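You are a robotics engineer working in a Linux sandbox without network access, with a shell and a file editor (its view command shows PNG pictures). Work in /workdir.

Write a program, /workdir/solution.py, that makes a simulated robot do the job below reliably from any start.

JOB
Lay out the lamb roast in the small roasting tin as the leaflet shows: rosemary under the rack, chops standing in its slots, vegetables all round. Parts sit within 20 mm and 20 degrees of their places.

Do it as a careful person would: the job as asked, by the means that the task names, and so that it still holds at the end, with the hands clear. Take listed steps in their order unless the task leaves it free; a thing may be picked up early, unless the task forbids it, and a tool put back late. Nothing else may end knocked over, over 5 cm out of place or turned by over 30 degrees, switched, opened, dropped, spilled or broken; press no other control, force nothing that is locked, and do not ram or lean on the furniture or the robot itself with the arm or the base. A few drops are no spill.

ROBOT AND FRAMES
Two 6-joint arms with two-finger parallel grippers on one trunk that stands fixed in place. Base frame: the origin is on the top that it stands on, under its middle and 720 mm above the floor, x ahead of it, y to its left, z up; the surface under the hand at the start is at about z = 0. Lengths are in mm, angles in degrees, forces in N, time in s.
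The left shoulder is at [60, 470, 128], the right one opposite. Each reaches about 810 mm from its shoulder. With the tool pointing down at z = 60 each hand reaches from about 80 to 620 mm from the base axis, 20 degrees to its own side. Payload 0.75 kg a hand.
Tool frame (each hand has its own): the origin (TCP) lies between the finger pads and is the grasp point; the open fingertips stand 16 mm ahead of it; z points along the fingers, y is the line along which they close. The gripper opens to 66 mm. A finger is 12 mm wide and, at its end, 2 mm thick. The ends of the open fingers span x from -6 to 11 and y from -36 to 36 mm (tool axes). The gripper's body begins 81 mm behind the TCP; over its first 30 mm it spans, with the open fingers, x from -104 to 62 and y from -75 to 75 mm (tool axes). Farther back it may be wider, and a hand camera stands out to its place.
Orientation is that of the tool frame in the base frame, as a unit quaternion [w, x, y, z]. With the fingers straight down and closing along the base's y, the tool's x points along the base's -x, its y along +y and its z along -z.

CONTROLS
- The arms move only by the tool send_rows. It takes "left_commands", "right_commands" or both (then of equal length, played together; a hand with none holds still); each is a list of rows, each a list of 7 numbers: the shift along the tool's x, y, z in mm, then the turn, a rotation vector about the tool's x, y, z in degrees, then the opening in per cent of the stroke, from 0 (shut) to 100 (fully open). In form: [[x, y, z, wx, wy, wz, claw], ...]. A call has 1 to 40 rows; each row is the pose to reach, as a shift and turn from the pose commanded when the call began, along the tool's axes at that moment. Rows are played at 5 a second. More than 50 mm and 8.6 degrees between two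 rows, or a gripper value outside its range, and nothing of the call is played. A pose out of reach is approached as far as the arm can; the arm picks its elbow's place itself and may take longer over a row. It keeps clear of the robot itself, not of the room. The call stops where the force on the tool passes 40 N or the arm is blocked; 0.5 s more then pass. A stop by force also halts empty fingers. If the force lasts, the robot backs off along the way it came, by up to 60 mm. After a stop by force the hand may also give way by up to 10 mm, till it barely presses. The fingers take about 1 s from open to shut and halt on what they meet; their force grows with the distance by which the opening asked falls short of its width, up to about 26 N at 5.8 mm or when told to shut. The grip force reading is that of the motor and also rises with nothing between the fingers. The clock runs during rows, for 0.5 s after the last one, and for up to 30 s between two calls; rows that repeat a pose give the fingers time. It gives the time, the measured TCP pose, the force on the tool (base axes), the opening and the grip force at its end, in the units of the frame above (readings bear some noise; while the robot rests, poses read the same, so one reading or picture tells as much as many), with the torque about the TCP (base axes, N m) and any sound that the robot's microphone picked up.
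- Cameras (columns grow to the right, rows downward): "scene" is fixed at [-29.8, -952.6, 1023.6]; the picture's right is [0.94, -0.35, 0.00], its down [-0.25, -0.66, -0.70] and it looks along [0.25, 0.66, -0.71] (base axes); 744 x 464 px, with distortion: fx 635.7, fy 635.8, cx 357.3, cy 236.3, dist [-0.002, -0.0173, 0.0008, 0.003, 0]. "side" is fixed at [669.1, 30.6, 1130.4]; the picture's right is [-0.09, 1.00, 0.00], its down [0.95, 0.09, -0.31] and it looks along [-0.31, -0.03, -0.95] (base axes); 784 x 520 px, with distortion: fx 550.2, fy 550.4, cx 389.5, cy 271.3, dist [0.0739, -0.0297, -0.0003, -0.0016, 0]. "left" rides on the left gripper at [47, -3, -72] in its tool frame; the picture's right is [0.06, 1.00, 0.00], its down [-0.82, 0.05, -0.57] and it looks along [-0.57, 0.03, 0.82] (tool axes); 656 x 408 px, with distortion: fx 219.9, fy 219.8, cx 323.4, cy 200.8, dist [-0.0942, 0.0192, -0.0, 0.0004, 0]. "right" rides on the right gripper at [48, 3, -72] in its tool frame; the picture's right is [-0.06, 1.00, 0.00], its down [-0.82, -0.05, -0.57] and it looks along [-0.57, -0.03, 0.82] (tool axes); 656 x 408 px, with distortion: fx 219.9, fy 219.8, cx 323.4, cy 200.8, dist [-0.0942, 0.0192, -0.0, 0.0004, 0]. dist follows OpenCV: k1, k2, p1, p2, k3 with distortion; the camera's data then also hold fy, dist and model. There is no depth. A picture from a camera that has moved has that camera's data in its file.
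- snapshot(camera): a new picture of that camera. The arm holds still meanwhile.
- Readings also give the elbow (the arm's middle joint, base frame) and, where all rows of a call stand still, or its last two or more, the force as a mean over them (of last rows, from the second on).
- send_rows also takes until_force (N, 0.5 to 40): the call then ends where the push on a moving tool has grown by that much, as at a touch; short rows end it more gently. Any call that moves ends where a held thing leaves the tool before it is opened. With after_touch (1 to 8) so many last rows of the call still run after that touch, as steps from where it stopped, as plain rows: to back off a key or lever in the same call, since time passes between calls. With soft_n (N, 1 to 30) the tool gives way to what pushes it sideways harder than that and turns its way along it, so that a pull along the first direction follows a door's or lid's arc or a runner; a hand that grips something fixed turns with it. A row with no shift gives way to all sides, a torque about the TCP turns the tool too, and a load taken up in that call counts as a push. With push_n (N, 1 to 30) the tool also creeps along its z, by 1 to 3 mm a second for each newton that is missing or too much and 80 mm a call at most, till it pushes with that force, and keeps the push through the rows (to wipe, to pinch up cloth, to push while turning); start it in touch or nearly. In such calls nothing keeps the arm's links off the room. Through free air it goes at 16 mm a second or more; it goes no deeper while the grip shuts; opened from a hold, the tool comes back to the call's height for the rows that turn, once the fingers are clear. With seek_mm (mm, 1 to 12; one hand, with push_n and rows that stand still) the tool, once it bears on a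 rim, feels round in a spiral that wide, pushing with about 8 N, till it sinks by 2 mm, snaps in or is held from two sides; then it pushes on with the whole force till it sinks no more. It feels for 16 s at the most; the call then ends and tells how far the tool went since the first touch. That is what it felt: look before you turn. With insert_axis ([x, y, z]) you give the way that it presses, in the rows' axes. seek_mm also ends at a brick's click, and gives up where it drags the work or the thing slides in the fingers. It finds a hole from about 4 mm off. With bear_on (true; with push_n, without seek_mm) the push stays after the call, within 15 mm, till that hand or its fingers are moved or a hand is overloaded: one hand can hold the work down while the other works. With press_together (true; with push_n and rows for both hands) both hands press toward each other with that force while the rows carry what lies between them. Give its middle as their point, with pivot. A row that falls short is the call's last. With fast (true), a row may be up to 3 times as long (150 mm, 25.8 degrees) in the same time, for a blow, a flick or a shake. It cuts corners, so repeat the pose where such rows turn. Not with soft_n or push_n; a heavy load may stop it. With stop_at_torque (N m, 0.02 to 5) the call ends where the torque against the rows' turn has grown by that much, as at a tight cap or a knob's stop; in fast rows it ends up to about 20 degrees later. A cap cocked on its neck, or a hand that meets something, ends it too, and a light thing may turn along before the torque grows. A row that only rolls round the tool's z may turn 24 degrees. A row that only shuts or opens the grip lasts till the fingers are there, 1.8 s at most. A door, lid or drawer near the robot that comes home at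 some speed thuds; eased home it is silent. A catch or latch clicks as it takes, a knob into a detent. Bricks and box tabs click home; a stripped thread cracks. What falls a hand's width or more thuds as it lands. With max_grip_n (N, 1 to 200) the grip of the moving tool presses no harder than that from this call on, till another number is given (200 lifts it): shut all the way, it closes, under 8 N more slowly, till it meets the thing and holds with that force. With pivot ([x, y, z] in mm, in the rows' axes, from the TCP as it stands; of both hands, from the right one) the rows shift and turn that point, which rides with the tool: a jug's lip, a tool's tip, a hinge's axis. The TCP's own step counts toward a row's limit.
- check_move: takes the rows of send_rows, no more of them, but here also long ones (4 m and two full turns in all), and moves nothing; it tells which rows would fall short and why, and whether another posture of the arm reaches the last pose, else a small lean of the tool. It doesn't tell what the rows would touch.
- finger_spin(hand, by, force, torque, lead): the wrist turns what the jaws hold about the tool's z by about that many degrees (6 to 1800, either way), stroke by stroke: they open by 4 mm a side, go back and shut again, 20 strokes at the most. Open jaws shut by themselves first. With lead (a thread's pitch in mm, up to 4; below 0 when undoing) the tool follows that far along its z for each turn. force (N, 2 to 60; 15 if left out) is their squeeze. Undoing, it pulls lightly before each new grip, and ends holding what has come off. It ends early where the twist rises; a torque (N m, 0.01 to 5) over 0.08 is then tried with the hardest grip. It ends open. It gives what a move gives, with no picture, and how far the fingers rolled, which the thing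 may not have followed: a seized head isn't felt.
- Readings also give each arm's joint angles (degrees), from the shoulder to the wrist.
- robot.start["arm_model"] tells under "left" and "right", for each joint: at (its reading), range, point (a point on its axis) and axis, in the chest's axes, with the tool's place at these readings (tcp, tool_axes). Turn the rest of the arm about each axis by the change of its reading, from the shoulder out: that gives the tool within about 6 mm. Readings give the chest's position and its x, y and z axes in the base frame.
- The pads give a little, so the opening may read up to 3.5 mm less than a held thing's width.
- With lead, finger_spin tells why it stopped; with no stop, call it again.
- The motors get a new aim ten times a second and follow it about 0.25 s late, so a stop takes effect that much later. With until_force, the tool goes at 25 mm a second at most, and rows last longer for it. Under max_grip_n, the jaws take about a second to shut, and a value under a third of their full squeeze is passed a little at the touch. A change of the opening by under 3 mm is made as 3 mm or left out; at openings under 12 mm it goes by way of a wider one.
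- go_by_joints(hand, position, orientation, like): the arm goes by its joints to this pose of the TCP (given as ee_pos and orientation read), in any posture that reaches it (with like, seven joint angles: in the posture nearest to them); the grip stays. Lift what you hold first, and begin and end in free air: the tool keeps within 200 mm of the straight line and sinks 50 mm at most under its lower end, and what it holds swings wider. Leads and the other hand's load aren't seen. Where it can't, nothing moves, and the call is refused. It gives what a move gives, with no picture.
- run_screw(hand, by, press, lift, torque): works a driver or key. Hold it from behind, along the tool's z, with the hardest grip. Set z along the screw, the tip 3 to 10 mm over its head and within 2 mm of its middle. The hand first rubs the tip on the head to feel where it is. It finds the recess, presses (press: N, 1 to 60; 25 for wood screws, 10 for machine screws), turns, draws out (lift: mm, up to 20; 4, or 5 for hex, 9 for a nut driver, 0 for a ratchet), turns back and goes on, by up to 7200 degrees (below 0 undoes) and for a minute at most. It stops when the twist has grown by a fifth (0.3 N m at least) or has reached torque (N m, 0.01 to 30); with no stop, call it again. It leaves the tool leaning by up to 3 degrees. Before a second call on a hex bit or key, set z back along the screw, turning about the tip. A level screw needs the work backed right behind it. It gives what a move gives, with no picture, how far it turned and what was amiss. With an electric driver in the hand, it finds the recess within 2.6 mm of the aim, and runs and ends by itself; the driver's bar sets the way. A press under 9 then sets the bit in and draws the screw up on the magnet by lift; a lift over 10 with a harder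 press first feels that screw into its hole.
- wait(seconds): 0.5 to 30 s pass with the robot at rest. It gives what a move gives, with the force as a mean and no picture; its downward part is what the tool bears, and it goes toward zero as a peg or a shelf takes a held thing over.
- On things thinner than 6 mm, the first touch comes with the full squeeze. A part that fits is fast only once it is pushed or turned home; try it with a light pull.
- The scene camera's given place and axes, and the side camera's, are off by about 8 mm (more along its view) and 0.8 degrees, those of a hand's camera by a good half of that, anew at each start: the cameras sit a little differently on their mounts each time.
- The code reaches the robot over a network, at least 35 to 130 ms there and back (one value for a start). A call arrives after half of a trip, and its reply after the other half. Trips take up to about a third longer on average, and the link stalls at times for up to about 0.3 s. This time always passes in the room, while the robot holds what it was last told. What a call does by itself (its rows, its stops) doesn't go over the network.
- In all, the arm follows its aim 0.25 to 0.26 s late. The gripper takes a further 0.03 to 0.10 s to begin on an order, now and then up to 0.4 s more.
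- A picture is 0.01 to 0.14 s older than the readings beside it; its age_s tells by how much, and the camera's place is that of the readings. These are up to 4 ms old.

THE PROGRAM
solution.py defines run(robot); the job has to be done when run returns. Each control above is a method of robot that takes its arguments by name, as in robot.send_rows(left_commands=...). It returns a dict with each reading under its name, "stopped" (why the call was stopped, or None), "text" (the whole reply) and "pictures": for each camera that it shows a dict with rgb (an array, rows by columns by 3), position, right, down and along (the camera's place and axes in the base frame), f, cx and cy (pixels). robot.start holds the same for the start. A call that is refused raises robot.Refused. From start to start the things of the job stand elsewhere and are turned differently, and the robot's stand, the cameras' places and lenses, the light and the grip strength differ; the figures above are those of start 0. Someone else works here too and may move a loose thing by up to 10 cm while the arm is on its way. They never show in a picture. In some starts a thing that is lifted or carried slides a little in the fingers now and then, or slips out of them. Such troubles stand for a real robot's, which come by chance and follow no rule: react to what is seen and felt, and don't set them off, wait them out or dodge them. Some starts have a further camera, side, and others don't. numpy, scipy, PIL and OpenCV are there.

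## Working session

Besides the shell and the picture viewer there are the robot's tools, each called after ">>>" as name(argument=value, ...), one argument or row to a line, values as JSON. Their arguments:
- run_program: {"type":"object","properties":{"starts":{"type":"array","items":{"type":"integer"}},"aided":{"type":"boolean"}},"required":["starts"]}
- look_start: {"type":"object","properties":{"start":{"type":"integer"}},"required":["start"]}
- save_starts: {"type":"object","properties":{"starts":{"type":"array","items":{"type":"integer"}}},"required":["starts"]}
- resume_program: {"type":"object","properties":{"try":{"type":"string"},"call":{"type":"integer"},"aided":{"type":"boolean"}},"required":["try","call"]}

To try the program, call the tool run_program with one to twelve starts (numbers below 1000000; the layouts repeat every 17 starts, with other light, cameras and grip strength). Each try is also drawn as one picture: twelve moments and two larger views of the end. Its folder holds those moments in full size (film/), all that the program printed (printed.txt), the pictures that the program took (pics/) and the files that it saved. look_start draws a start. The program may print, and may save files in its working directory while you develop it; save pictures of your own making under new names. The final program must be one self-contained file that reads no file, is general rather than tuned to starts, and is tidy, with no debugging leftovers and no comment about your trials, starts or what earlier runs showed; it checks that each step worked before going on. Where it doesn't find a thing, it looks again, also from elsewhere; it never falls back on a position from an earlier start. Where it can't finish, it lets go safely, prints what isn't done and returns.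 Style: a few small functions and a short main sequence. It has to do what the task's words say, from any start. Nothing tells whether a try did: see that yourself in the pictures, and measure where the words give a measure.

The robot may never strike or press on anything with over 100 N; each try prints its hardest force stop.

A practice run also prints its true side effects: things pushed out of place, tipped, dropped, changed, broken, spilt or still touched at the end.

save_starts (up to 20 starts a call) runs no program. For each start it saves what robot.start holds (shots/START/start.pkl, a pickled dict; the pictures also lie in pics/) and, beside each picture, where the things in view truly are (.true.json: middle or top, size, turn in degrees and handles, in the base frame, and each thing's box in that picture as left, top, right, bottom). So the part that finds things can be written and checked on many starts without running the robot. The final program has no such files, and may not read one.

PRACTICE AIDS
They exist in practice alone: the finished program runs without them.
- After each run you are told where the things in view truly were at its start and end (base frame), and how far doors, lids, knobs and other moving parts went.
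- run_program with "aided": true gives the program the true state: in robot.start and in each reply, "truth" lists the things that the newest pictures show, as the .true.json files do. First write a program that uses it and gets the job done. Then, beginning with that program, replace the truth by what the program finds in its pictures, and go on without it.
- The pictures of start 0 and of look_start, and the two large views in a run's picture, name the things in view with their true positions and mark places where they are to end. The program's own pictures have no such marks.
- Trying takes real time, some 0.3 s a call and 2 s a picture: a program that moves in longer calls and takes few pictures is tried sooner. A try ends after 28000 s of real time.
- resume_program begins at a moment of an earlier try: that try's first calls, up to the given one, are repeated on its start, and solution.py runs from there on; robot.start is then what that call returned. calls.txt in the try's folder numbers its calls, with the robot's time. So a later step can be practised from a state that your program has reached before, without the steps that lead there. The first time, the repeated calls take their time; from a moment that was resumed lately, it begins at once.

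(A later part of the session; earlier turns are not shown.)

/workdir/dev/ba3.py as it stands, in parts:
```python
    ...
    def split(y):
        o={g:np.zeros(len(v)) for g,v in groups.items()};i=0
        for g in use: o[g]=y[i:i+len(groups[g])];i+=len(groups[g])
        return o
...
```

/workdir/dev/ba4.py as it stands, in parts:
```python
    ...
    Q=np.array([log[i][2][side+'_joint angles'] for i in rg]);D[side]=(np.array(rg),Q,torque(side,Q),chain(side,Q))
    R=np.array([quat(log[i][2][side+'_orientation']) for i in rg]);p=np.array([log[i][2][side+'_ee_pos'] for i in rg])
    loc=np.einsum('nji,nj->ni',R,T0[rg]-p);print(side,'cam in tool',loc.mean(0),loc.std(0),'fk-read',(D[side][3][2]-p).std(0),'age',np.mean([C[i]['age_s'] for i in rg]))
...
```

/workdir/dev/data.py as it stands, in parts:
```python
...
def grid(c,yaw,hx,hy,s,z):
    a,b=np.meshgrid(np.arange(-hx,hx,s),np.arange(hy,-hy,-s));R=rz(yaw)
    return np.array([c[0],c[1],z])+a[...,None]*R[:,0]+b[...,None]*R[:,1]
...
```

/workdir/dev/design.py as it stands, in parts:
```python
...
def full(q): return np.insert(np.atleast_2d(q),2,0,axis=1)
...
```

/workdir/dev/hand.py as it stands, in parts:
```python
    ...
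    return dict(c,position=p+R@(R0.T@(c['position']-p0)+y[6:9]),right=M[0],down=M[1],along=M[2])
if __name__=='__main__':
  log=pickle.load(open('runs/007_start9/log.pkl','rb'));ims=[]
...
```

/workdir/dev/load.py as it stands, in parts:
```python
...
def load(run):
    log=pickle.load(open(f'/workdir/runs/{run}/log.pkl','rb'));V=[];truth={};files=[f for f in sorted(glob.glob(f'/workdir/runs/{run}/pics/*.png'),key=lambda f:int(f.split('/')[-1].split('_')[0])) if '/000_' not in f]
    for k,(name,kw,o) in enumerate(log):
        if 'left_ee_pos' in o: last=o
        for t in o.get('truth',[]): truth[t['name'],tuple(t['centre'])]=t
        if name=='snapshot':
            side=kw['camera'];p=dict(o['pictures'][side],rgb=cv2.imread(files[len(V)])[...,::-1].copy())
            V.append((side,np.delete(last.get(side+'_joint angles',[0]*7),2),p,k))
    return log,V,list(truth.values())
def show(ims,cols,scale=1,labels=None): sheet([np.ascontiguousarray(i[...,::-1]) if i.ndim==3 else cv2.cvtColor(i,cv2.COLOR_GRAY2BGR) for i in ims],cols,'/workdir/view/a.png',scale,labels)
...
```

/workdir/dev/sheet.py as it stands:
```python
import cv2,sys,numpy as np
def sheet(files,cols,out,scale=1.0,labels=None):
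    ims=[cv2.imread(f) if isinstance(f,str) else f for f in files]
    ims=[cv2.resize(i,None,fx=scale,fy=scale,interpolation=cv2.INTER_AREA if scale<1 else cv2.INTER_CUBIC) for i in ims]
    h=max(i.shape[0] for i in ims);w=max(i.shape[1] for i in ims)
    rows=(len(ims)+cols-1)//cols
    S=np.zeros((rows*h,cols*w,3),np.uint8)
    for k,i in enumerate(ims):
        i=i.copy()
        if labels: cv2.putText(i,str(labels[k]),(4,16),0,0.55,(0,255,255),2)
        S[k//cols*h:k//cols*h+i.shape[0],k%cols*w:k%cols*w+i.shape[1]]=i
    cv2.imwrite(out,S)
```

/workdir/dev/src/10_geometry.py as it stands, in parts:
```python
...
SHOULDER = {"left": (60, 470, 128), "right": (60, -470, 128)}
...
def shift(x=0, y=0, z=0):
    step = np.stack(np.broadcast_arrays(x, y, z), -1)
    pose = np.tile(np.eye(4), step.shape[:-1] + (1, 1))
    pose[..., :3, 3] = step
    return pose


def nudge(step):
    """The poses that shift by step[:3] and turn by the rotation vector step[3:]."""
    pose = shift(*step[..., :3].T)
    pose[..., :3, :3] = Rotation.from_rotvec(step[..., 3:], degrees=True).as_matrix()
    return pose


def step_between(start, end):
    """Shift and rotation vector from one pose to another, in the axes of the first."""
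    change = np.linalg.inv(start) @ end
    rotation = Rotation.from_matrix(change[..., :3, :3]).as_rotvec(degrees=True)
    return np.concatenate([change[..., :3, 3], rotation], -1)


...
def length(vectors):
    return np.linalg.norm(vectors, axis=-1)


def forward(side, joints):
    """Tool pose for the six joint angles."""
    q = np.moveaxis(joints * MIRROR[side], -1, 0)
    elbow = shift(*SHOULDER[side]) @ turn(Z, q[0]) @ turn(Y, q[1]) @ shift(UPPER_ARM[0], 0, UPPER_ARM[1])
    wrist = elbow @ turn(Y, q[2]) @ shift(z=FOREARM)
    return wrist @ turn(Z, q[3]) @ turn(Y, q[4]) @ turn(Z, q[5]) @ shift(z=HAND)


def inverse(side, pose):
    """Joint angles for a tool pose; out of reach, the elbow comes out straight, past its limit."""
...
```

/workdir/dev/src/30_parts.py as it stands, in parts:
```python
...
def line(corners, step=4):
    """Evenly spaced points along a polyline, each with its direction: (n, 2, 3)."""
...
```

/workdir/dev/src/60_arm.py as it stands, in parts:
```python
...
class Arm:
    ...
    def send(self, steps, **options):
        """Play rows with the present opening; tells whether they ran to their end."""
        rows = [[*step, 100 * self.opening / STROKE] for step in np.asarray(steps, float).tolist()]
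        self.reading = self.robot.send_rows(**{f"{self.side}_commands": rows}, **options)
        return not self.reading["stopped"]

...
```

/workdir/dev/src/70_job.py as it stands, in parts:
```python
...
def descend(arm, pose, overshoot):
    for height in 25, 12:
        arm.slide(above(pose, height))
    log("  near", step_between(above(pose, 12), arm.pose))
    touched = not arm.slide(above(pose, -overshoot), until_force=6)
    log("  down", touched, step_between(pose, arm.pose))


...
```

```bash
cd /workdir; head -150 runs/011_start0/lines.txt | cut -c1-110
```

```text
1 sprig left 1.6 [511.8  56.3  11.3] -> [254.3  78.1   5.5] lean 20 20
6   see sprig 0.37 [-2.  -0.5 -2.4  0.   0.  -2.9]
9   near [ 1.8  0.4 -2.5  0.   0.4  0. ]
10   down False [ 1.6  1.  -1.1  0.   0.2  0.2]
11   gap 20.3 5.5
16   gap 19.9
18   near [ 0.6 -0.3  0.2  0.1  0.2 -0. ]
19   down True [ 0.5 -0.3 -0.8  0.1  0.   0.1]
25   see sprig 0.32 [ 1.9 -6.5  0.4  0.   0.   0.5]
25 sprig left 1.6 [536.6 294.7   7.8] -> [254.9  48.1   5.5] lean 20 20
30   see sprig 0.38 [-1.7  0.2 -0.6  0.   0.  -0.2]
33   near [ 0.5 -0.6 -5.1 -0.2 -0.5  0.3]
34   down True [ 1.1 -1.  -0.4  0.1  0.6  0.2]
35   gap 20.6 8.1
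40   gap 20.3
42   near [-0.5  1.  -0.2 -0.4  0.   0.2]
43   down True [ 0.7  2.6 -0.8 -0.5  0.2 -0.1]
49   see sprig 0.36 [ 2.9 -3.7 -1.4  0.   0.   0.4]
49 rack left 0.0 [587.2 437.6  31.3] -> [254.6  64.1   5.5] lean 0 0
54   see rack 0.38 [ 2.   1.1 -1.   0.   0.   0.1]
57   near [-2.   0.1  0.5  0.1 -0.1  0.2]
58   down False [-2.  -0.1 -0.4  0.1 -0.1  0.4]
59   gap 34.6 26.1
64   gap 34.6
66   near [-0.5 -0.7 -0.3 -0.  -0.2  0.1]
67   down True [-1.5 -1.1  1.8  0.3 -0.2  0.2]
73   see rack 0.37 [ 0.9  2.2 -3.   0.   0.  -0.8]
73 chop left 6.8 [409.  492.6  23.9] -> [440. 260.   0.] lean 40 53
78   see chop 0.70 [-0.6  1.2  0.9 -1.1  0.   0. ]
81   near [ 2.2  1.2  0.7 -0.   0.   0.5]
82   down False [-0.7  0.5  0.6  0.2 -0.1 -0.2]
83   gap 9.1 26.4
88   gap 9.1
90   near [-2.3 -1.3  0.2  0.1 -0.6 -0. ]
91   down True [-4.9 -2.7 -0.7  0.3 -1.   0.5]
97   see chop 0.42 [ 2.  -2.1  2.5  0.   0.   0.1]
97 chop left 0.0 [434.3 255.8  42.7] -> [191.8  61.5  27. ] lean 0 0
102   see chop 0.38 [-0.4 -4.5  5.1  0.   0.   0.3]
105   near [ 0.1 -1.  -1.6  0.3 -0.   0.1]
106   down False [ 0.9 -1.2  0.1  0.1  0.2 -0.3]
107   gap 8.8 26.0
112   gap 8.8
114   near [-0.4 -1.6 -4.8 -0.  -0.7  0.1]
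115   down True [-0.6 -1.5 -4.8  0.  -0.4  0.2]
121   see chop 0.40 [-6.6  3.6 -0.2  0.   0.  -0.8]
121 chop left 7.3 [321.9 492.7  22.8] -> [ 290. -100.    0.] lean 40 53
126   see chop 0.69 [-1.4  0.8  0.5 -1.1  0.   0. ]
129   near [ 2.   1.2  2.3 -0.4  0.6  0.2]
130   down False [ 0.6  0.1 -0.6 -0.2  0.1  0.3]
131   gap 9.1 25.9
136   gap 9.1
138   near [-5.1 -3.9 -2.8 -0.  -0.7  0.3]
139   down False [-4.4 -5.3 -0.9  0.3 -1.1  0.6]
145   see chop 0.42 [ 1.1 -5.4  5.6  0.   0.   0.6]
145 chop right 0.5 [ 280.  -100.6   45.8] -> [222.8  61.7  27. ] lean 20 20
151   see chop 0.39 [3.2 1.6 0.2 0.  0.  2.1]
154   near [ 0.1 -1.9 -2.  -0.2  0.2 -0.3]
155   down False [ 0.2 -2.2 -3.9 -0.3  0.1 -0.2]
156   gap 9.1 25.7
162   gap 9.1
164   near [-0.5  0.9  1.1 -0.3 -0.1  0.2]
165   down True [ 0.3 -1.4 -1.2  0.5  0.1 -0.3]
171   see chop 0.29 [ 0.1 -3.1  1.7  0.   0.  -0.3]
171 chop left 6.9 [231.9 489.7  23. ] -> [420. 240.   0.] lean 40 53
177   see chop 0.73 [-1.7  0.9  0.6 -0.3  0.   0. ]
180   near [ 1.4  0.1 -0.2  0.   0.4  0.4]
181   down False [-0.6 -0.6 -0.4  0.7 -0.1  0. ]
182   gap 9.1 25.9
187   gap 9.1
189   near [-5.1 -1.6 -1.6 -0.6 -0.4  0.6]
190   down True [-3.9 -3.9  0.5  0.1 -1.   0.9]
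196   see chop 0.41 [-0.9 -3.9  5.3  0.   0.  -5.8]
196 chop left 0.1 [411.4 240.8  45.5] -> [253.8  61.9  27. ] lean 0 0
201   see chop 0.39 [ 1.2 -0.7 -4.1  0.   0.   3.6]
204   near [ 0.9 -1.5  1.1  0.3  0.   0.1]
205   down False [ 0.3 -1.9 -0.8  0.4 -0.   0.3]
206   gap 8.8 25.9
211   gap 8.8
213   near [-1.1 -0.9 -5.3 -0.3 -1.   0.2]
214   down False [-0.2 -1.4  0.8 -0.1 -0.5  0.4]
220   see chop 0.39 [-5.7  3.6  1.4  0.   0.  -1.5]
220 chop left 7.5 [301.3 373.9  24.1] -> [ 150. -130.    0.] lean 30 62
225   see chop 0.67 [-0.8  0.3  0.1 -0.5  0.   0. ]
228   near [-0.4 -0.1 -0.2  0.  -0.2  0.4]
229   down False [-0.8 -0.2 -0.3 -0.1 -0.2 -0.4]
230   gap 9.1 26.5
235   gap 9.1
237   near [-0.8 -2.3  0.4 -0.1 -0.2  0.2]
238   down False [-6.4 -3.8 -1.   0.1 -1.1  0.5]
244   see chop 0.47 [ 5.6 -5.4  4.3  0.   0.  -6.9]
244 chop right 0.5 [ 138.9 -128.1   44.5] -> [284.8  62.1  27. ] lean 20 20
250   see chop 0.38 [-1.9  4.5 -1.7  0.   0.   6.9]
253   near [ 1.3  1.2  0.3 -0.1  0.3 -0.5]
254   down False [-0.   0.4 -0.1 -0.1 -0.1 -0.1]
255   gap 8.8 26.3
260   gap 8.8
262   near [13.2  8.1 -3.5 -1.1  0.5 -1.6]
263   down True [ 11.1   8.1 -14.   -1.4   0.4  -1.4]
269   see chop 0.20 [11.4  2.2  1.7  0.   0.  -2.1]
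269 chop right 0.5 [273.5  64.4  68.8] -> [284.8  62.1  27. ] lean 20 20
274   see chop 0.25 [ 1.8 -5.9  2.2  0.   0.   0.7]
277   near [-0.8  1.5  0.2 -0.1  0.   0.1]
278   down False [-1.6 -0.1  0.8 -0.1 -0.  -0.1]
279   gap 8.8 26.0
284   gap 8.8
286   near [-12.   -8.5  -6.9   1.3  -0.5  -1.1]
287   down True [-12.3  -8.4 -17.7   1.3  -0.6  -1.1]
293   see chop 0.22 [-0.9 -6.6  4.   0.   0.  13.7]
293 chop right 0.5 [284.5  73.2  71.1] -> [284.8  62.1  27. ] lean 20 20
298   see chop 0.25 [ 1.7 -2.4 -0.   0.   0.  -2.4]
301   near [-0.2  0.5  0.9 -0.1  0.   0.1]
302   down False [-1.4 -2.3 -3.8  0.3  0.2  0.1]
303   gap 0.0 20.5
308   gap 0.0
310   near [-2.   0.7  2.  -0.1 -0.2 -0.1]
311   down True [-2.4 -0.4 -0.3  0.1 -0.2 -0.3]
317   see chop 0.31 [11.4  3.5  6.8  0.   0.   4.5]
317 chop right 0.5 [273.   63.2  73.9] -> [284.8  62.1  27. ] lean 20 20
322   see chop 0.27 [ 3.9 -1.7  1.3  0.   0.   8.3]
325   near [-1.   1.8  1.2 -0.3 -0.2  0.1]
326   down False [-2.1 -3.8 -1.3  0.4  0.1 -0.6]
327   gap 9.1 25.8
332   gap 9.1
334   near [-11.8  -8.4 -10.    1.4  -0.3  -1.2]
335   down True [-10.6  -9.3 -21.    1.9  -0.2  -0.3]
341   see chop 0.24 [10.8 -7.6  0.2  0.   0.   0.9]
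341 chop right 0.5 [273.8  74.2  67.3] -> [284.8  62.1  27. ] lean 20 20
346   see chop 0.28 [ 0.6 -4.2  3.2  0.   0.   8.4]
349   near [ 0.2  1.8 -0.1 -0.2 -0.3 -0.1]
350   down False [ 1.1 -4.  -5.2  0.8  0.7 -0.4]
351   gap 8.8 26.2
356   gap 8.8
358   near [ 1.9 -0.6 -6.7  0.6  0.4 -0.1]
359   down True [  3.2  -3.4 -16.1   1.4   0.3   0.2]
365   see chop 0.14 [1.4 1.7 2.9 0.  0.  1.3]
365 chop left 7.3 [223.5 373.2  24.2] -> [490. 280.   0.] lean 30 62
371   see chop 0.68 [-0.3  1.1 -0.1 -0.4  0.   0. ]
374   near [-0.1 -0.  -0.8  0.1  0.1  0.2]
375   down False [-0.1 -0.1 -0.4  0.1 -0.3 -0. ]
376   gap 9.1 25.9
381   gap 8.8
383   near [-0.8 -1.8  1.4  0.3 -0.2  0.1]
384   down True [-5.7 -2.6  0.7  0.1 -1.1  0.9]
390   see chop 0.42 [ 1.9 -1.7  5.6  0.   0.  -8.8]
390 chop left 0.3 [484.2 277.3  45.7] -> [315.8  62.3  27. ] lean 10 10
395   see chop 0.42 [ 2.6 -3.3 -1.1  0.   0.   4.8]
398   near [ 0.1 -1.8  1.   0.2  0.2  0.2]
399   down False [ 0.4 -0.7 -1.2 -0.1 -0.   0.2]
400   gap 8.8 26.4
405   gap 8.8
```

View /workdir/runs/011_start0/film.png

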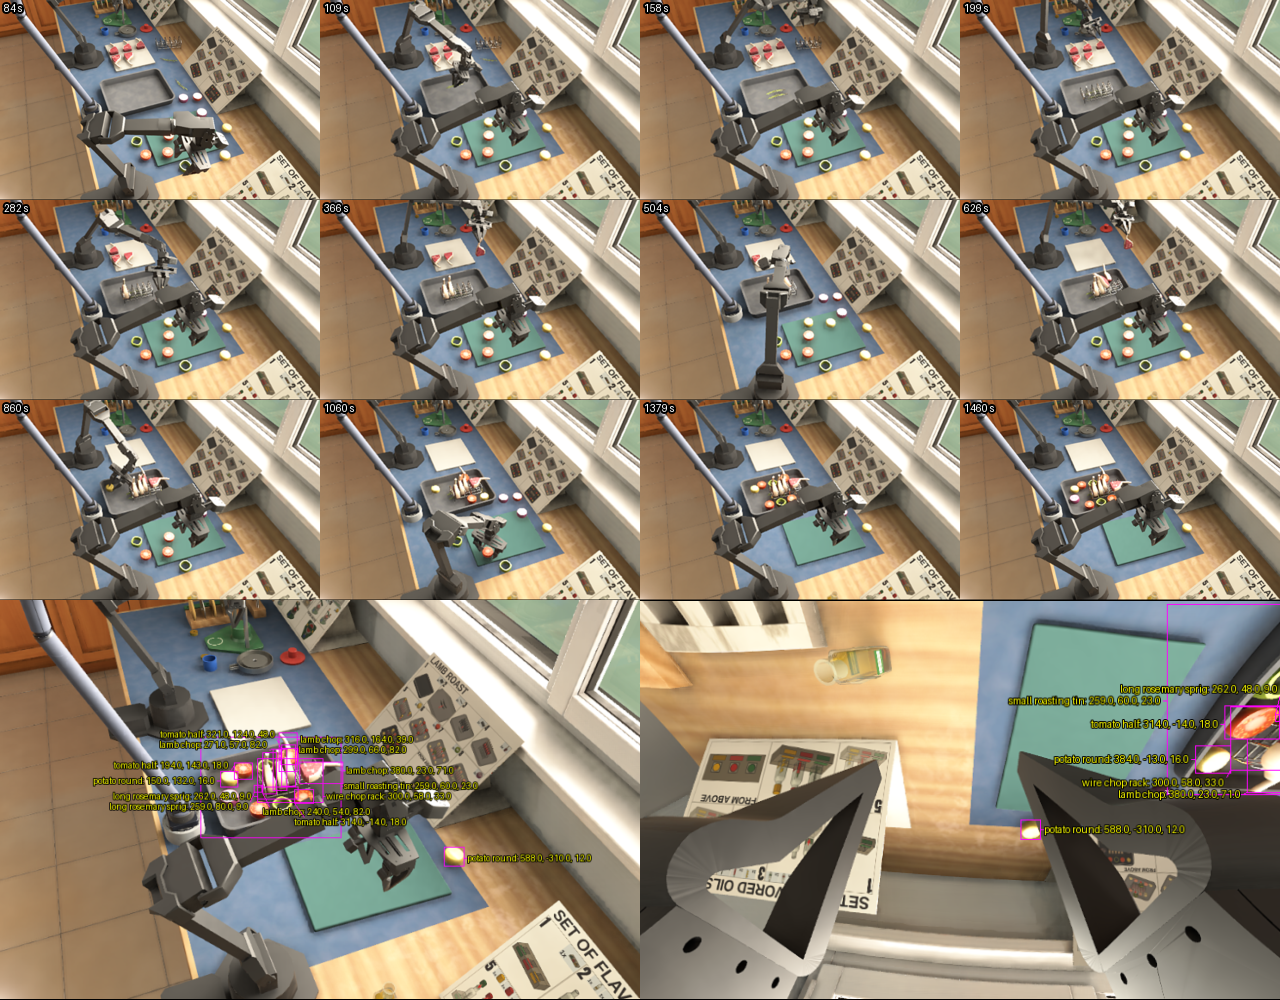

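```bash
cd /workdir/dev; cat > tr.py <<'E'
# python tr.py run first last name-filter : changes of the truth and tool poses by call
exec(open('load.py').read())
np.set_printoptions(precision=1)
log=pickle.load(open(f'/workdir/runs/{sys.argv[1]}/log.pkl','rb'));a,b=int(sys.argv[2]),int(sys.argv[3]);old=set()
for k,(n,kw,o) in enumerate(log):
    cur={(t['name'].split()[-1],*[int(c) for c in t['centre']],int(t['yaw']),t.get('tilt')) for t in o.get('truth',[]) if any(w in t['name'] for w in sys.argv[4:])}
    new=cur-old;old|=cur
    if a<=k<=b and (new or o.get('stopped')):
        s=[x[:-9] for x in kw if x.endswith('_commands')]
        print(k,n[:4],(s[0][0],[round(x) for x in o[s[0]+'_ee_pos']],o[s[0]+'_finger_gap']) if s else '',sorted(new),(o.get('stopped') or '')[:70])
E
python tr.py 011_start0 60 270 chop rack tin | cut -c1-190
cat > pics.py <<'E'
# python pics.py run cols scale first last [rows]   (first,last = numbers in log.pkl)
import sys,glob,cv2,pickle
from sheet import sheet
run=sys.argv[1];cols=int(sys.argv[2]);sc=float(sys.argv[3]);log=pickle.load(open(f'/workdir/runs/{run}/log.pkl','rb'))
F=[f for f in sorted(glob.glob(f'/workdir/runs/{run}/pics/*.png'),key=lambda f:int(f.split('/')[-1].split('_')[0])) if '/000_' not in f]
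K=[k for k,l in enumerate(log) if l[0]=='snapshot'];want=[tuple(map(int,(r+'-'+r).split('-')[:2])) for r in sys.argv[4].split(',')]
S=[(k,f) for k,f in zip(K,F) if any(a<=k<=b for a,b in want)]
ims=[cv2.resize(cv2.imread(f),(656,408)) for k,f in S]
if len(sys.argv)>5: ims=[i[:int(sys.argv[5]),110:540] for i in ims]
sheet(ims,cols,'/workdir/view/a.png',sc,[str(k) for k,f in S]);print(len(S))
E
python pics.py 011_start0 4 0.9 108-120,157-163,206-219,255-268 220
```

```text
60 send ('l', [251, 51, 161], 34.6) [('rack', 257, 56, 148, -180, 3)] 
62 send ('l', [249, 54, 106], 34.6) [('rack', 254, 59, 91, -179, 2)] 
64 send ('l', [249, 52, 76], 34.6) [('rack', 254, 57, 62, 180, 1)] 
65 send ('l', [248, 53, 61], 34.6) [('rack', 253, 59, 47, -180, 1)] 
66 send ('l', [248, 53, 47], 34.6) [('rack', 253, 58, 33, -180, 0)] stopped in row 4 (left hand): the force on the tool changed by as much
82 send ('l', [418, 559, 30], 9.1) [('chop', 407, 503, 23, -128, 90)] 
83 send ('l', [415, 558, 63], 9.1) [('chop', 404, 502, 56, -157, 91)] 
84 send ('l', [474, 275, 214], 9.1) [('chop', 477, 270, 159, -70, 3)] 
86 send ('l', [458, 264, 151], 9.1) [('chop', 459, 256, 98, -71, 1)] 
88 send ('l', [448, 262, 129], 9.1) [('chop', 449, 253, 77, -71, 2)] 
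89 send ('l', [445, 260, 118], 9.1) [('chop', 445, 252, 66, -70, 2)] 
90 send ('l', [442, 258, 110], 9.1) [('chop', 441, 250, 59, -70, 2)] stopped in row 3 (left hand): the force on the tool changed by as much
91 send ('l', [440, 258, 110], 30.1) [('chop', 439, 250, 59, -70, 0)] 
106 send ('l', [425, 242, 105], 8.8) [('chop', 439, 250, 59, -70, 1)] 
107 send ('l', [421, 244, 134], 8.8) [('chop', 435, 253, 88, -70, 2)] 
108 send ('l', [183, 65, 240], 8.8) [('chop', 192, 55, 193, -180, 2)] 
110 send ('l', [185, 61, 173], 8.8) [('chop', 192, 51, 125, 180, 1)] 
112 send ('l', [184, 64, 156], 8.8) [('chop', 191, 53, 108, 180, 0)] 
113 send ('l', [183, 64, 141], 8.8) [('chop', 190, 54, 94, 180, 0)] 
114 send ('l', [183, 64, 129], 8.8) [('chop', 190, 54, 82, 180, 0)] stopped in row 3 (left hand): the force on the tool changed by as much
130 send ('l', [336, 559, 28], 9.1) [('chop', 322, 504, 23, -131, 90)] 
131 send ('l', [333, 556, 68], 9.1) [('chop', 319, 502, 62, -154, 91)] 
132 send ('l', [330, -100, 185], 9.1) [('chop', 333, -103, 127, -93, 5)] 
134 send ('l', [302, -100, 150], 9.1) [('chop', 302, -105, 94, -93, 2)] 
136 send ('l', [295, -101, 138], 9.1) [('chop', 294, -107, 82, -93, 2)] 
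137 send ('l', [291, -100, 126], 9.1) [('chop', 290, -106, 71, -93, 2)] 
138 send ('l', [286, -101, 114], 9.1) [('chop', 284, -106, 59, -93, 2)] 
139 send ('l', [286, -100, 111], 30.1) [('chop', 282, -106, 59, -93, 0)] 
155 send ('r', [273, -111, 114], 9.1) [('chop', 278, -106, 59, -93, 2)] 
156 send ('r', [289, -113, 150], 9.1) [('chop', 294, -108, 96, -94, 2)] 
157 send ('r', [229, 0, 304], 9.1) [('chop', 224, 4, 257, 176, 1)] 
158 send ('r', [232, 26, 236], 9.1) [('chop', 226, 29, 189, 177, 1)] 
160 send ('r', [229, 49, 166], 9.1) [('chop', 222, 53, 118, 177, 2)] 
162 send ('r', [228, 55, 149], 9.1) [('chop', 221, 58, 101, 177, 1)] 
163 send ('r', [229, 59, 136], 9.1) [('chop', 221, 61, 88, 177, 1)] 
164 send ('r', [230, 64, 129], 9.1) [('chop', 223, 67, 81, 178, 1)] stopped in row 3 (right hand): the force on the tool changed by as muc
165 send ('r', [230, 64, 129], 18.2) [('chop', 223, 68, 82, 178, 0)] 
166 send ('r', [232, 50, 155], 18.2) [('chop', 223, 65, 82, 178, 0)] 
181 send ('l', [244, 557, 28], 9.1) [('chop', 233, 501, 23, -34, 90)] 
182 send ('l', [242, 554, 68], 9.1) [('chop', 229, 499, 63, -150, 91)] 
183 send ('l', [461, 246, 208], 9.1) [('chop', 462, 240, 153, -87, 4)] 
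185 send ('l', [434, 242, 142], 9.1) [('chop', 434, 234, 90, -91, 3)] 
187 send ('l', [429, 240, 132], 9.1) [('chop', 428, 233, 80, -91, 3)] 
188 send ('l', [425, 239, 122], 9.1) [('chop', 425, 231, 70, -91, 2)] 
189 send ('l', [419, 238, 110], 9.1) [('chop', 418, 230, 59, -91, 2)] stopped in row 3 (left hand): the force on the tool changed by as much
190 send ('l', [418, 240, 108], 30.1) [('chop', 416, 231, 59, -91, 0)] 
206 send ('l', [401, 230, 129], 8.8) [('chop', 413, 234, 90, -91, 2)] 
207 send ('l', [248, 63, 244], 8.8) [('chop', 255, 56, 204, 179, 1)] 
209 send ('l', [247, 65, 168], 8.8) [('chop', 253, 58, 128, 178, 1)] 
211 send ('l', [247, 65, 153], 8.8) [('chop', 253, 58, 113, 178, 0)] 
212 send ('l', [246, 64, 141], 8.8) [('chop', 252, 56, 102, 178, 1)] 
213 send ('l', [246, 64, 123], 8.8) [('chop', 251, 58, 84, 178, 0)] 
214 send ('l', [246, 64, 122], 18.5) [('chop', 251, 57, 82, 178, 0)] 
216 send ('l', [248, 67, 153], 66.1) [('chop', 217, 65, 83, -180, 6)] 
218 send ('l', [248, 67, 212], 66.1) [('chop', 223, 65, 82, 180, 0)] 
229 send ('l', [288, 302, 24], 9.1) [('chop', 231, 351, 23, 167, 90), ('chop', 305, 352, 23, 174, 90)] 
230 send ('l', [285, 308, 60], 9.1) [('chop', 231, 351, 23, 168, 90), ('chop', 302, 357, 60, 129, 91)] 
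231 send ('l', [180, -145, 226], 9.1) [('chop', 180, -153, 165, -128, 1)] 
233 send ('l', [165, -135, 133], 9.1) [('chop', 160, -139, 74, -128, 3)] 
235 send ('l', [156, -132, 134], 9.1) [('chop', 153, -137, 75, -128, 1)] 
236 send ('l', [152, -128, 122], 9.1) [('chop', 147, -133, 63, -128, 1)] 
237 send ('l', [149, -127, 116], 9.1) [('chop', 144, -132, 58, -128, 1)] 
238 send ('l', [148, -126, 114], 30.1) [('chop', 143, -132, 59, -128, 0)] 
254 send ('r', [137, -132, 102], 8.8) [('chop', 142, -131, 59, -128, 2)] 
255 send ('r', [148, -142, 132], 8.8) [('chop', 154, -142, 88, -128, 3)] 
256 send ('r', [290, 24, 242], 8.8) [('chop', 287, 25, 201, 179, 5)] 
258 send ('r', [294, 47, 161], 8.8) [('chop', 289, 47, 121, 180, 3)] 
260 send ('r', [285, 59, 157], 9.1) [('chop', 251, 58, 82, 178, 0), ('chop', 282, 59, 118, 169, 10)] 
261 send ('r', [278, 65, 138], 8.8) [('chop', 212, 56, 82, 179, 0), ('chop', 245, 66, 82, 180, 0), ('chop', 266, 58, 83, 179, 12), ('chop', 281, 63, 106, 163, 34), ('rack', 273, 59, 33, 179,
262 send ('r', [281, 65, 137], 8.8) [('chop', 213, 56, 82, 178, 0), ('chop', 246, 66, 82, 180, 0), ('chop', 268, 58, 83, 179, 12), ('chop', 283, 63, 107, 162, 33), ('rack', 275, 59, 33, 179,
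263 send ('r', [281, 64, 137], 17.8) [('chop', 213, 56, 82, 179, 0), ('chop', 245, 66, 82, 179, 0), ('chop', 267, 59, 83, 179, 11), ('chop', 280, 65, 103, 179, 30), ('rack', 274, 59, 33, 179
264 send ('r', [281, 51, 162], 17.8) [('chop', 269, 58, 83, -179, 8), ('chop', 290, 62, 92, 179, 22)] 
14
```

View /workdir/view/a.png

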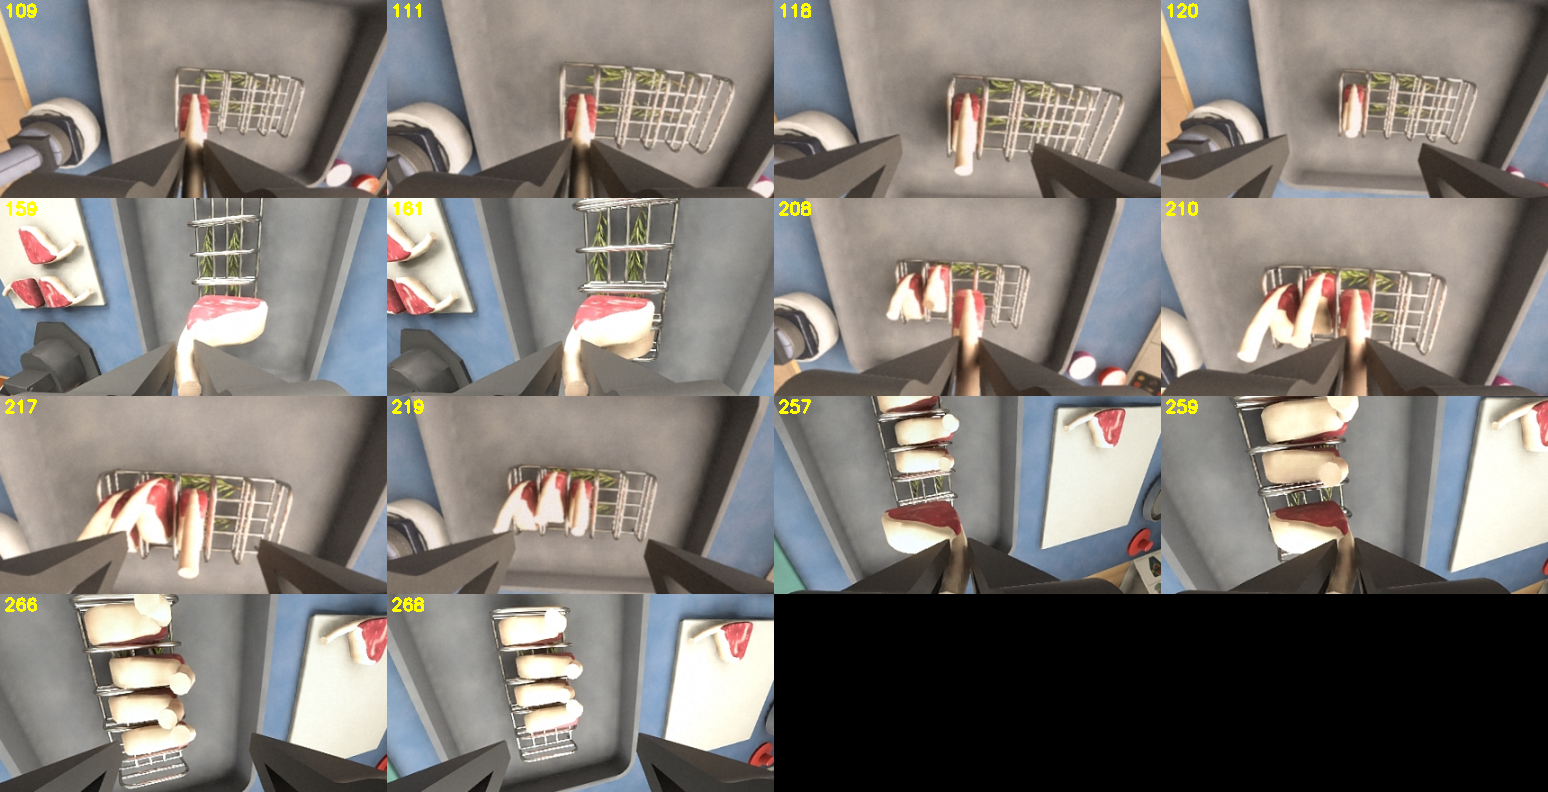

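```bash
cd /workdir/dev
cat > fr.py <<'E'
exec(open('load.py').read())
def rd(o,side):
    P=shift(*o[side+'_ee_pos']);w,x,y,z=o[side+'_orientation'];P[:3,:3]=Rotation.from_quat([x,y,z,w]).as_matrix();return P
def J(side,q):
    P=forward(side,q);S=step_between(P,forward(side,q+1e-3*np.eye(6)))*1e3
    return np.c_[S[:,:3]@P[:3,:3].T/1000*180/np.pi,S[:,3:]@P[:3,:3].T]
def data(run):
    log=pickle.load(open(f'/workdir/runs/{run}/log.pkl','rb'));last=log[0][2];D=[]
    for k,(n,kw,o) in enumerate(log):
        if n!='send_rows': continue
        s=[x[:-9] for x in kw if x.endswith('_commands')][0];R=np.array(kw[s+'_commands'])
        Q=lambda o:np.delete(o[s+'_joint angles'],2);T=lambda o:J(s,Q(o))@np.r_[o.get(s+'_mean force',o[s+'_force']),o[s+'_ft_torque']]
        if np.abs(R[:,:6]).max()>0:
            c=inverse(s,forward(s,Q(last))@nudge(R[:,:6]));d=c[-1]-c[max(0,len(c)-5)] if len(c)>5 else c[-1]-Q(last)
            D.append(dict(k=k,s=s,q0=Q(last),q=Q(o),c=c[-1],d=d,t0=T(last),t=T(o),stop=bool(o['stopped']),n=len(R),uf='until_force' in kw,gap=o[s+'_finger_gap'],r=length((rd(o,s)[:3,3]-SHOULDER[s])[:2])))
        last=o
    return D
if __name__=='__main__':
  D=[d for d in data(sys.argv[1]) if not d['stop'] and not 259<d['k']<480]
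  import matplotlib;matplotlib.use('Agg');import matplotlib.pyplot as plt
  f,ax=plt.subplots(3,6,figsize=(18,9))
  for s,col in (('left','b'),('right','r')):
    E=[d for d in D if d['s']==s];A=lambda k:np.array([d[k] for d in E]);sm=np.abs(A('c')-A('q0')).max(1)<25
    for j in range(6):
        ax[0,j].plot((A('t')-A('t0'))[sm,j],(A('c')-A('q'))[sm,j],col+'.',ms=3);ax[0,j].grid(True)
        ax[1,j].plot(np.arcsinh(2*(A('q')-A('q0')))[sm,j],A('t')[sm,j],col+'.',ms=3);ax[1,j].grid(True)
        m=sm&(np.abs(A('q')-A('q0'))[:,j]>.5);ax[2,j].plot(A('r')[m],A('t')[m,j],col+'.',ms=3);ax[2,j].grid(True)
  plt.tight_layout();plt.savefig('/workdir/view/a.png',dpi=80)
E
python fr.py 011_start0
```

```text
Traceback (most recent call last):
  File "/workdir/dev/fr.py", line 20, in <module>
    import matplotlib;matplotlib.use('Agg');import matplotlib.pyplot as plt
    ^^^^^^^^^^^^^^^^^
ModuleNotFoundError: No module named 'matplotlib'
```

View /workdir/view/a.png

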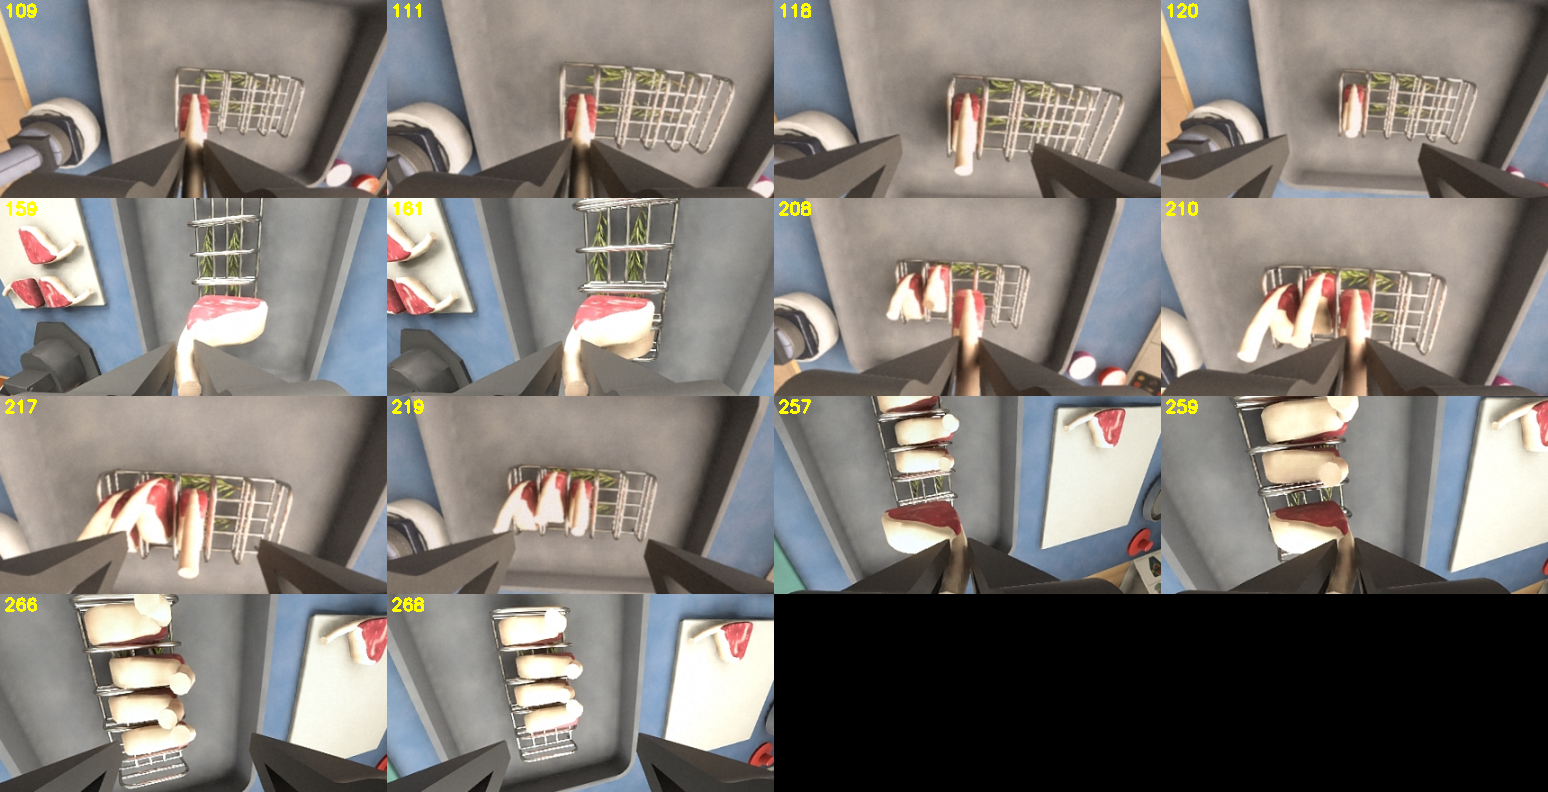

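```bash
cd /workdir/dev; python - <<'E'
s=open('fr.py').read();s=s[:s.index("if __name__")]+'''
def scatter(sets,w=250,h=230):
    im=np.full((h,w,3),255,'u1');allp=np.concatenate([np.c_[x,y] for x,y in sets]);lo,hi=np.percentile(allp,.5,0),np.percentile(allp,99.5,0);lo,hi=lo-.05*(hi-lo),hi+.05*(hi-lo)
    f=lambda p:((p-lo)/(hi-lo)*[w,-h]+[0,h]).astype(int);o=f(np.zeros(2));cv2.line(im,(int(o[0]),0),(int(o[0]),h),(170,)*3);cv2.line(im,(0,int(o[1])),(w,int(o[1])),(170,)*3)
    for (x,y),c in zip(sets,((0,0,255),(255,0,0),(0,160,0))):
        for p in f(np.c_[x,y]): cv2.circle(im,tuple(map(int,p)),1,c,-1)
    cv2.putText(im,'x %.1f..%.1f y %.2f..%.2f'%(lo[0],hi[0],lo[1],hi[1]),(2,12),0,.4,(0,0,0));cv2.rectangle(im,(0,0),(w-1,h-1),0);return im
if __name__=='__main__':
  D=[d for d in data(sys.argv[1]) if not d['stop'] and not 259<d['k']<480 and np.abs(d['c']-d['q0']).max()<25];ims=[]
  for row in range(3):
    for j in range(6):
      S=[]
      for s in SHOULDER:
        E=[d for d in D if d['s']==s];A=lambda k:np.array([d[k] for d in E]);m=np.abs(A('q')-A('q0'))[:,j]>.4
        S.append([((A('t')-A('t0'))[:,j],(A('c')-A('q'))[:,j]),(np.arcsinh(2*(A('q')-A('q0')))[:,j],A('t')[:,j]),(A('r')[m],A('t')[m,j])][row])
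      ims.append(scatter(S))
  show(ims,6)
'''
open('fr.py','w').write(s)
E
python fr.py 011_start0
```

```text
(no output)
```

View /workdir/view/a.png

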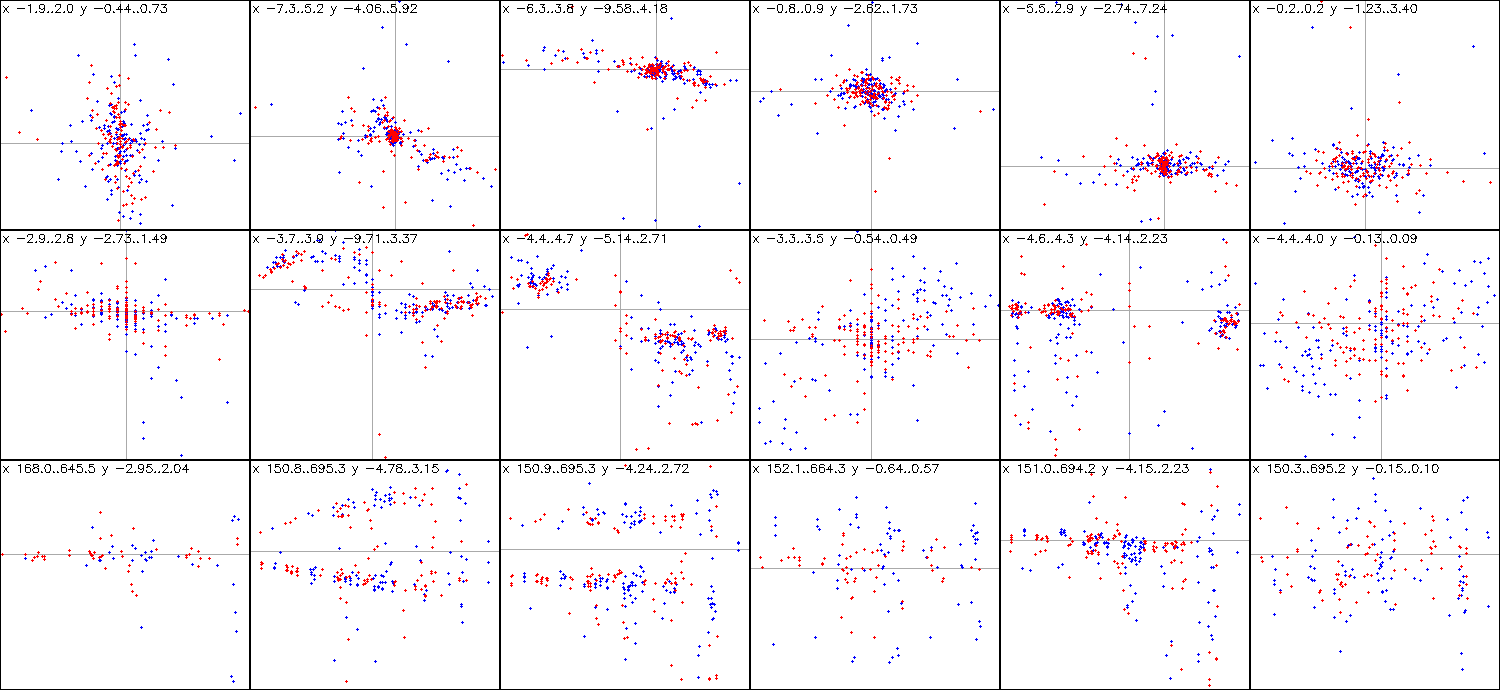

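```bash
cd /workdir/dev; cat > t.py <<'E'
exec(open('fr.py').read().split("if __name__")[0])
np.set_printoptions(precision=2,floatmode='fixed',sign=' ')
D=data('011_start0')
for d in D:
    if 84<=d['k']<=116 or 132<=d['k']<=138 or 157<=d['k']<=166: print(d['k'],d['s'][0],d['n'],'U' if d['uf'] else ' ',np.round(d['c']-d['q0'],1),'err',d['c']-d['q'],'q4 %.0f q6 %.0f'%(d['q'][2],d['q'][4]),'S' if d['stop'] else '')
E
python t.py | sed 's/\([0-9]\.[0-9]\)0\b/\1/g; s/  */ /g'
```

```text
84 l 27 [ 39.7 -4.3 -18.5 13.0 4.5 -129.0] err [-0.08 0.78 -0.12 1.85 0.42 -1.09] q4 97 q6 71 
86 l 4 [ 1.5 2.0 12.0 6.6 -7.9 -12.3] err [-0.19 0.06 0.98 0.19 -0.12 0.2] q4 108 q6 63 
88 l 4 [ 0.6 0.7 3.9 2.2 -2.1 -3.1] err [ 0.09 -0.09 0.25 0.21 -0.05 -0.04] q4 112 q6 61 
89 l 3 [ 0.2 0.6 1.9 1.3 -1.4 -2.2] err [ 0.04 0.05 -0.02 -0.52 0.04 0.16] q4 114 q6 60 
90 l 4 U [ 0.4 1.0 1.9 1.1 -1.4 -2.7] err [ 0.14 0.49 0.51 -0.45 -0.65 -0.06] q4 115 q6 59 S
92 l 5 [-1.5 -1.8 -6.1 -4.6 4.4 7.7] err [-0.04 -1.11 -0.13 -0.08 0.09 -0.01] q4 109 q6 63 
95 l 4 [-1.3 -1.1 -9.4 -3.9 6.6 9.0] err [-0.04 0.27 -0.29 -0.04 0.07 -0.04] q4 100 q6 70 
98 l 18 [ 25.1 2.6 -25.5 -56.4 21.2 125.0] err [-0.15 1.25 -0.55 0.62 0.54 -0.4] q4 75 q6 90 
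100 l 5 [ -0.1 2.4 12.2 0.6 -13.4 -0.4] err [-0.15 -0.2 1.1 0.12 -0.76 0.3] q4 86 q6 78 
103 l 4 [ 0.5 -0.0 3.6 0.2 -3.5 0.7] err [ 0.2 -0.02 0.05 0.17 -0.01 0.44] q4 89 q6 74 
104 l 3 [ 0.1 0.6 1.8 0.2 -2.3 0.4] err [ 0.11 0.17 0.07 -0.13 -0.0 0.13] q4 91 q6 72 
105 l 3 U [ 0.1 0.9 1.4 -0.1 -2.0 0.1] err [-0.0 -0.05 0.05 -0.11 -0.04 -0.38] q4 92 q6 70 
107 l 5 [-0.3 -2.4 -5.3 -0.1 7.8 0.2] err [-0.35 -1.41 -1.05 -0.13 0.46 -0.24] q4 88 q6 77 
108 l 19 [ 41.0 -3.1 -16.8 -0.3 17.9 -69.4] err [-0.94 -0.49 -0.07 1.84 -0.28 -0.99] q4 72 q6 96 
110 l 4 [ -0.9 -0.3 14.1 1.8 -14.6 -1.0] err [-0.14 -0.03 0.66 0.14 0.13 0.23] q4 85 q6 81 
112 l 4 [ 0.1 0.7 3.5 0.2 -3.4 0.2] err [ 0.06 0.72 0.28 0.14 -0.25 0.05] q4 88 q6 78 
113 l 4 [-0.0 1.2 2.1 0.1 -2.5 0.0] err [-0.0 0.74 -0.13 -0.06 0.05 -0.05] q4 90 q6 75 
114 l 4 U [-0.0 1.5 1.9 -0.1 -2.7 -0.1] err [-0.0 0.73 0.69 -0.05 -1.04 0.05] q4 92 q6 73 S
116 l 5 [-0.4 -1.9 -6.1 -0.1 8.0 0.1] err [ 0.02 -0.78 -0.68 -0.1 0.16 0.14] q4 86 q6 81 
132 l 31 [ 95.9 29.8 -69.7 10.7 -10.2 -91.1] err [ 0.22 -2.69 0.33 1.98 -0.15 -0.22] q4 58 q6 60 
134 l 4 [ 2.3 -3.5 14.6 8.6 -10.1 -11.5] err [-0.06 0.09 0.33 0.65 -0.13 -0.55] q4 73 q6 50 
136 l 4 [ 0.8 0.4 3.2 3.0 -2.4 -3.8] err [ 0.07 0.38 0.53 0.25 -0.31 -0.36] q4 75 q6 48 
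137 l 4 [ 0.4 0.7 2.3 1.8 -1.7 -2.5] err [ 0.02 0.62 -0.17 -0.3 0.33 0.2] q4 78 q6 46 
138 l 4 U [ 0.5 1.2 1.8 1.8 -1.3 -2.5] err [-0.01 0.68 -0.04 -0.74 0.11 0.61] q4 80 q6 44 
157 r 40 [ 17.7 -1.6 -28.8 -8.5 -0.6 -250.9] err [-0.15 -0.02 0.18 0.69 -0.13 -0.58] q4 47 q6 96 
158 r 4 [ 1.1 1.1 12.4 -0.3 -13.5 -0.4] err [-0.03 -0.31 1.17 0.23 -0.89 0.26] q4 58 q6 83 
160 r 4 [ 0.9 4.1 6.9 0.9 -11.1 -0.6] err [ 0.04 0.13 -0.31 -0.21 0.43 0.24] q4 65 q6 72 
162 r 4 [ 0.4 1.6 0.7 -0.1 -2.1 0.2] err [-0.07 0.06 -0.06 0.06 -0.07 -0.25] q4 66 q6 70 
163 r 3 [ 0.0 1.2 0.3 0.0 -1.6 -0.2] err [ 0.05 -0.21 0.2 0.04 -0.26 -0.24] q4 66 q6 68 
164 r 3 U [ 0.3 1.2 0.4 0.1 -2.0 -0.2] err [ 0.16 0.45 0.14 -0.04 -0.08 0.26] q4 66 q6 66 S
166 r 5 [-0.9 -3.4 -1.9 -0.1 5.4 0.1] err [-0.2 -0.94 -0.7 -0.12 0.41 0.13] q4 65 q6 72 
```

```bash
cd /workdir/dev; cat > fr2.py <<'E'
exec(open('fr.py').read().split("def data")[0])
from scipy.optimize import least_squares
np.set_printoptions(precision=2)
def seq(run,side):
    log=pickle.load(open(f'/workdir/runs/{run}/log.pkl','rb'));last=log[0][2];D=[]
    for k,(n,kw,o) in enumerate(log):
        if n!='send_rows': continue
        if side+'_commands' in kw:
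            R=np.array(kw[side+'_commands']);Q=lambda o:np.delete(o[side+'_joint angles'],2)
            c=inverse(side,forward(side,Q(last))@nudge(R[:,:6]));r=length((forward(side,Q(o))[:3,3]-SHOULDER[side])[:2])
            ok=not o['stopped'] and 0<np.abs(c[-1]-Q(last)).max()<16 and Q(o)[2]>28 and not 259<k<480
            D.append((Q(last),c,Q(o),r,ok,bool(o['stopped'])))
        last=o
    return D
def sim(D,p):
    lag=np.zeros(6);E=[];E0=[]
    for q0,c,q,r,ok,stop in D:
        h=np.abs(p[:6]+p[6:]*(r-450)/450);new=lag.copy()
        for dc in np.diff(np.r_[[q0],c],axis=0): new=np.clip(new+dc,-h,h)
        if ok: E.append(c[-1]-q-(new-lag));E0.append(c[-1]-q)
        lag=new
    return np.array(E),np.array(E0)
for run in sys.argv[1:]:
  for side in SHOULDER:
    D=seq(run,side);s=least_squares(lambda p:np.r_[sim(D,p)[0].ravel(),.3*p[6:]],np.r_[.1,.7,.5,.15,.3,.2,np.zeros(6)],loss='soft_l1',f_scale=.15,diff_step=1e-2,x_scale=.1)
    E,E0=sim(D,s.x);print(side,s.x,len(E),'\n  75%',np.percentile(abs(E),75,0),'was',np.percentile(abs(E0),75,0),'\n  95%',np.percentile(abs(E),95,0),'was',np.percentile(abs(E0),95,0))
E
python fr2.py 011_start0
```

```text
left [ 0.1   0.71  0.33  0.08 -0.06  0.08 -0.09  0.69 -0.09  0.05 -0.49 -0.09] 188 
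  75% [0.1  0.22 0.27 0.2  0.26 0.23] was [0.12 0.55 0.37 0.2  0.3  0.25] 
  95% [0.21 0.51 0.55 0.4  0.49 0.54] was [0.35 1.43 0.89 0.44 0.49 0.54]
right [ 0.07  0.62  0.36  0.05  0.22  0.1  -0.01  0.59  0.01 -0.17  0.07 -0.08] 185 
  75% [0.14 0.2  0.29 0.19 0.3  0.24] was [0.17 0.39 0.47 0.2  0.35 0.26] 
  95% [0.31 0.53 0.59 0.39 0.62 0.5 ] was [0.31 1.23 1.02 0.4  0.81 0.53]
```

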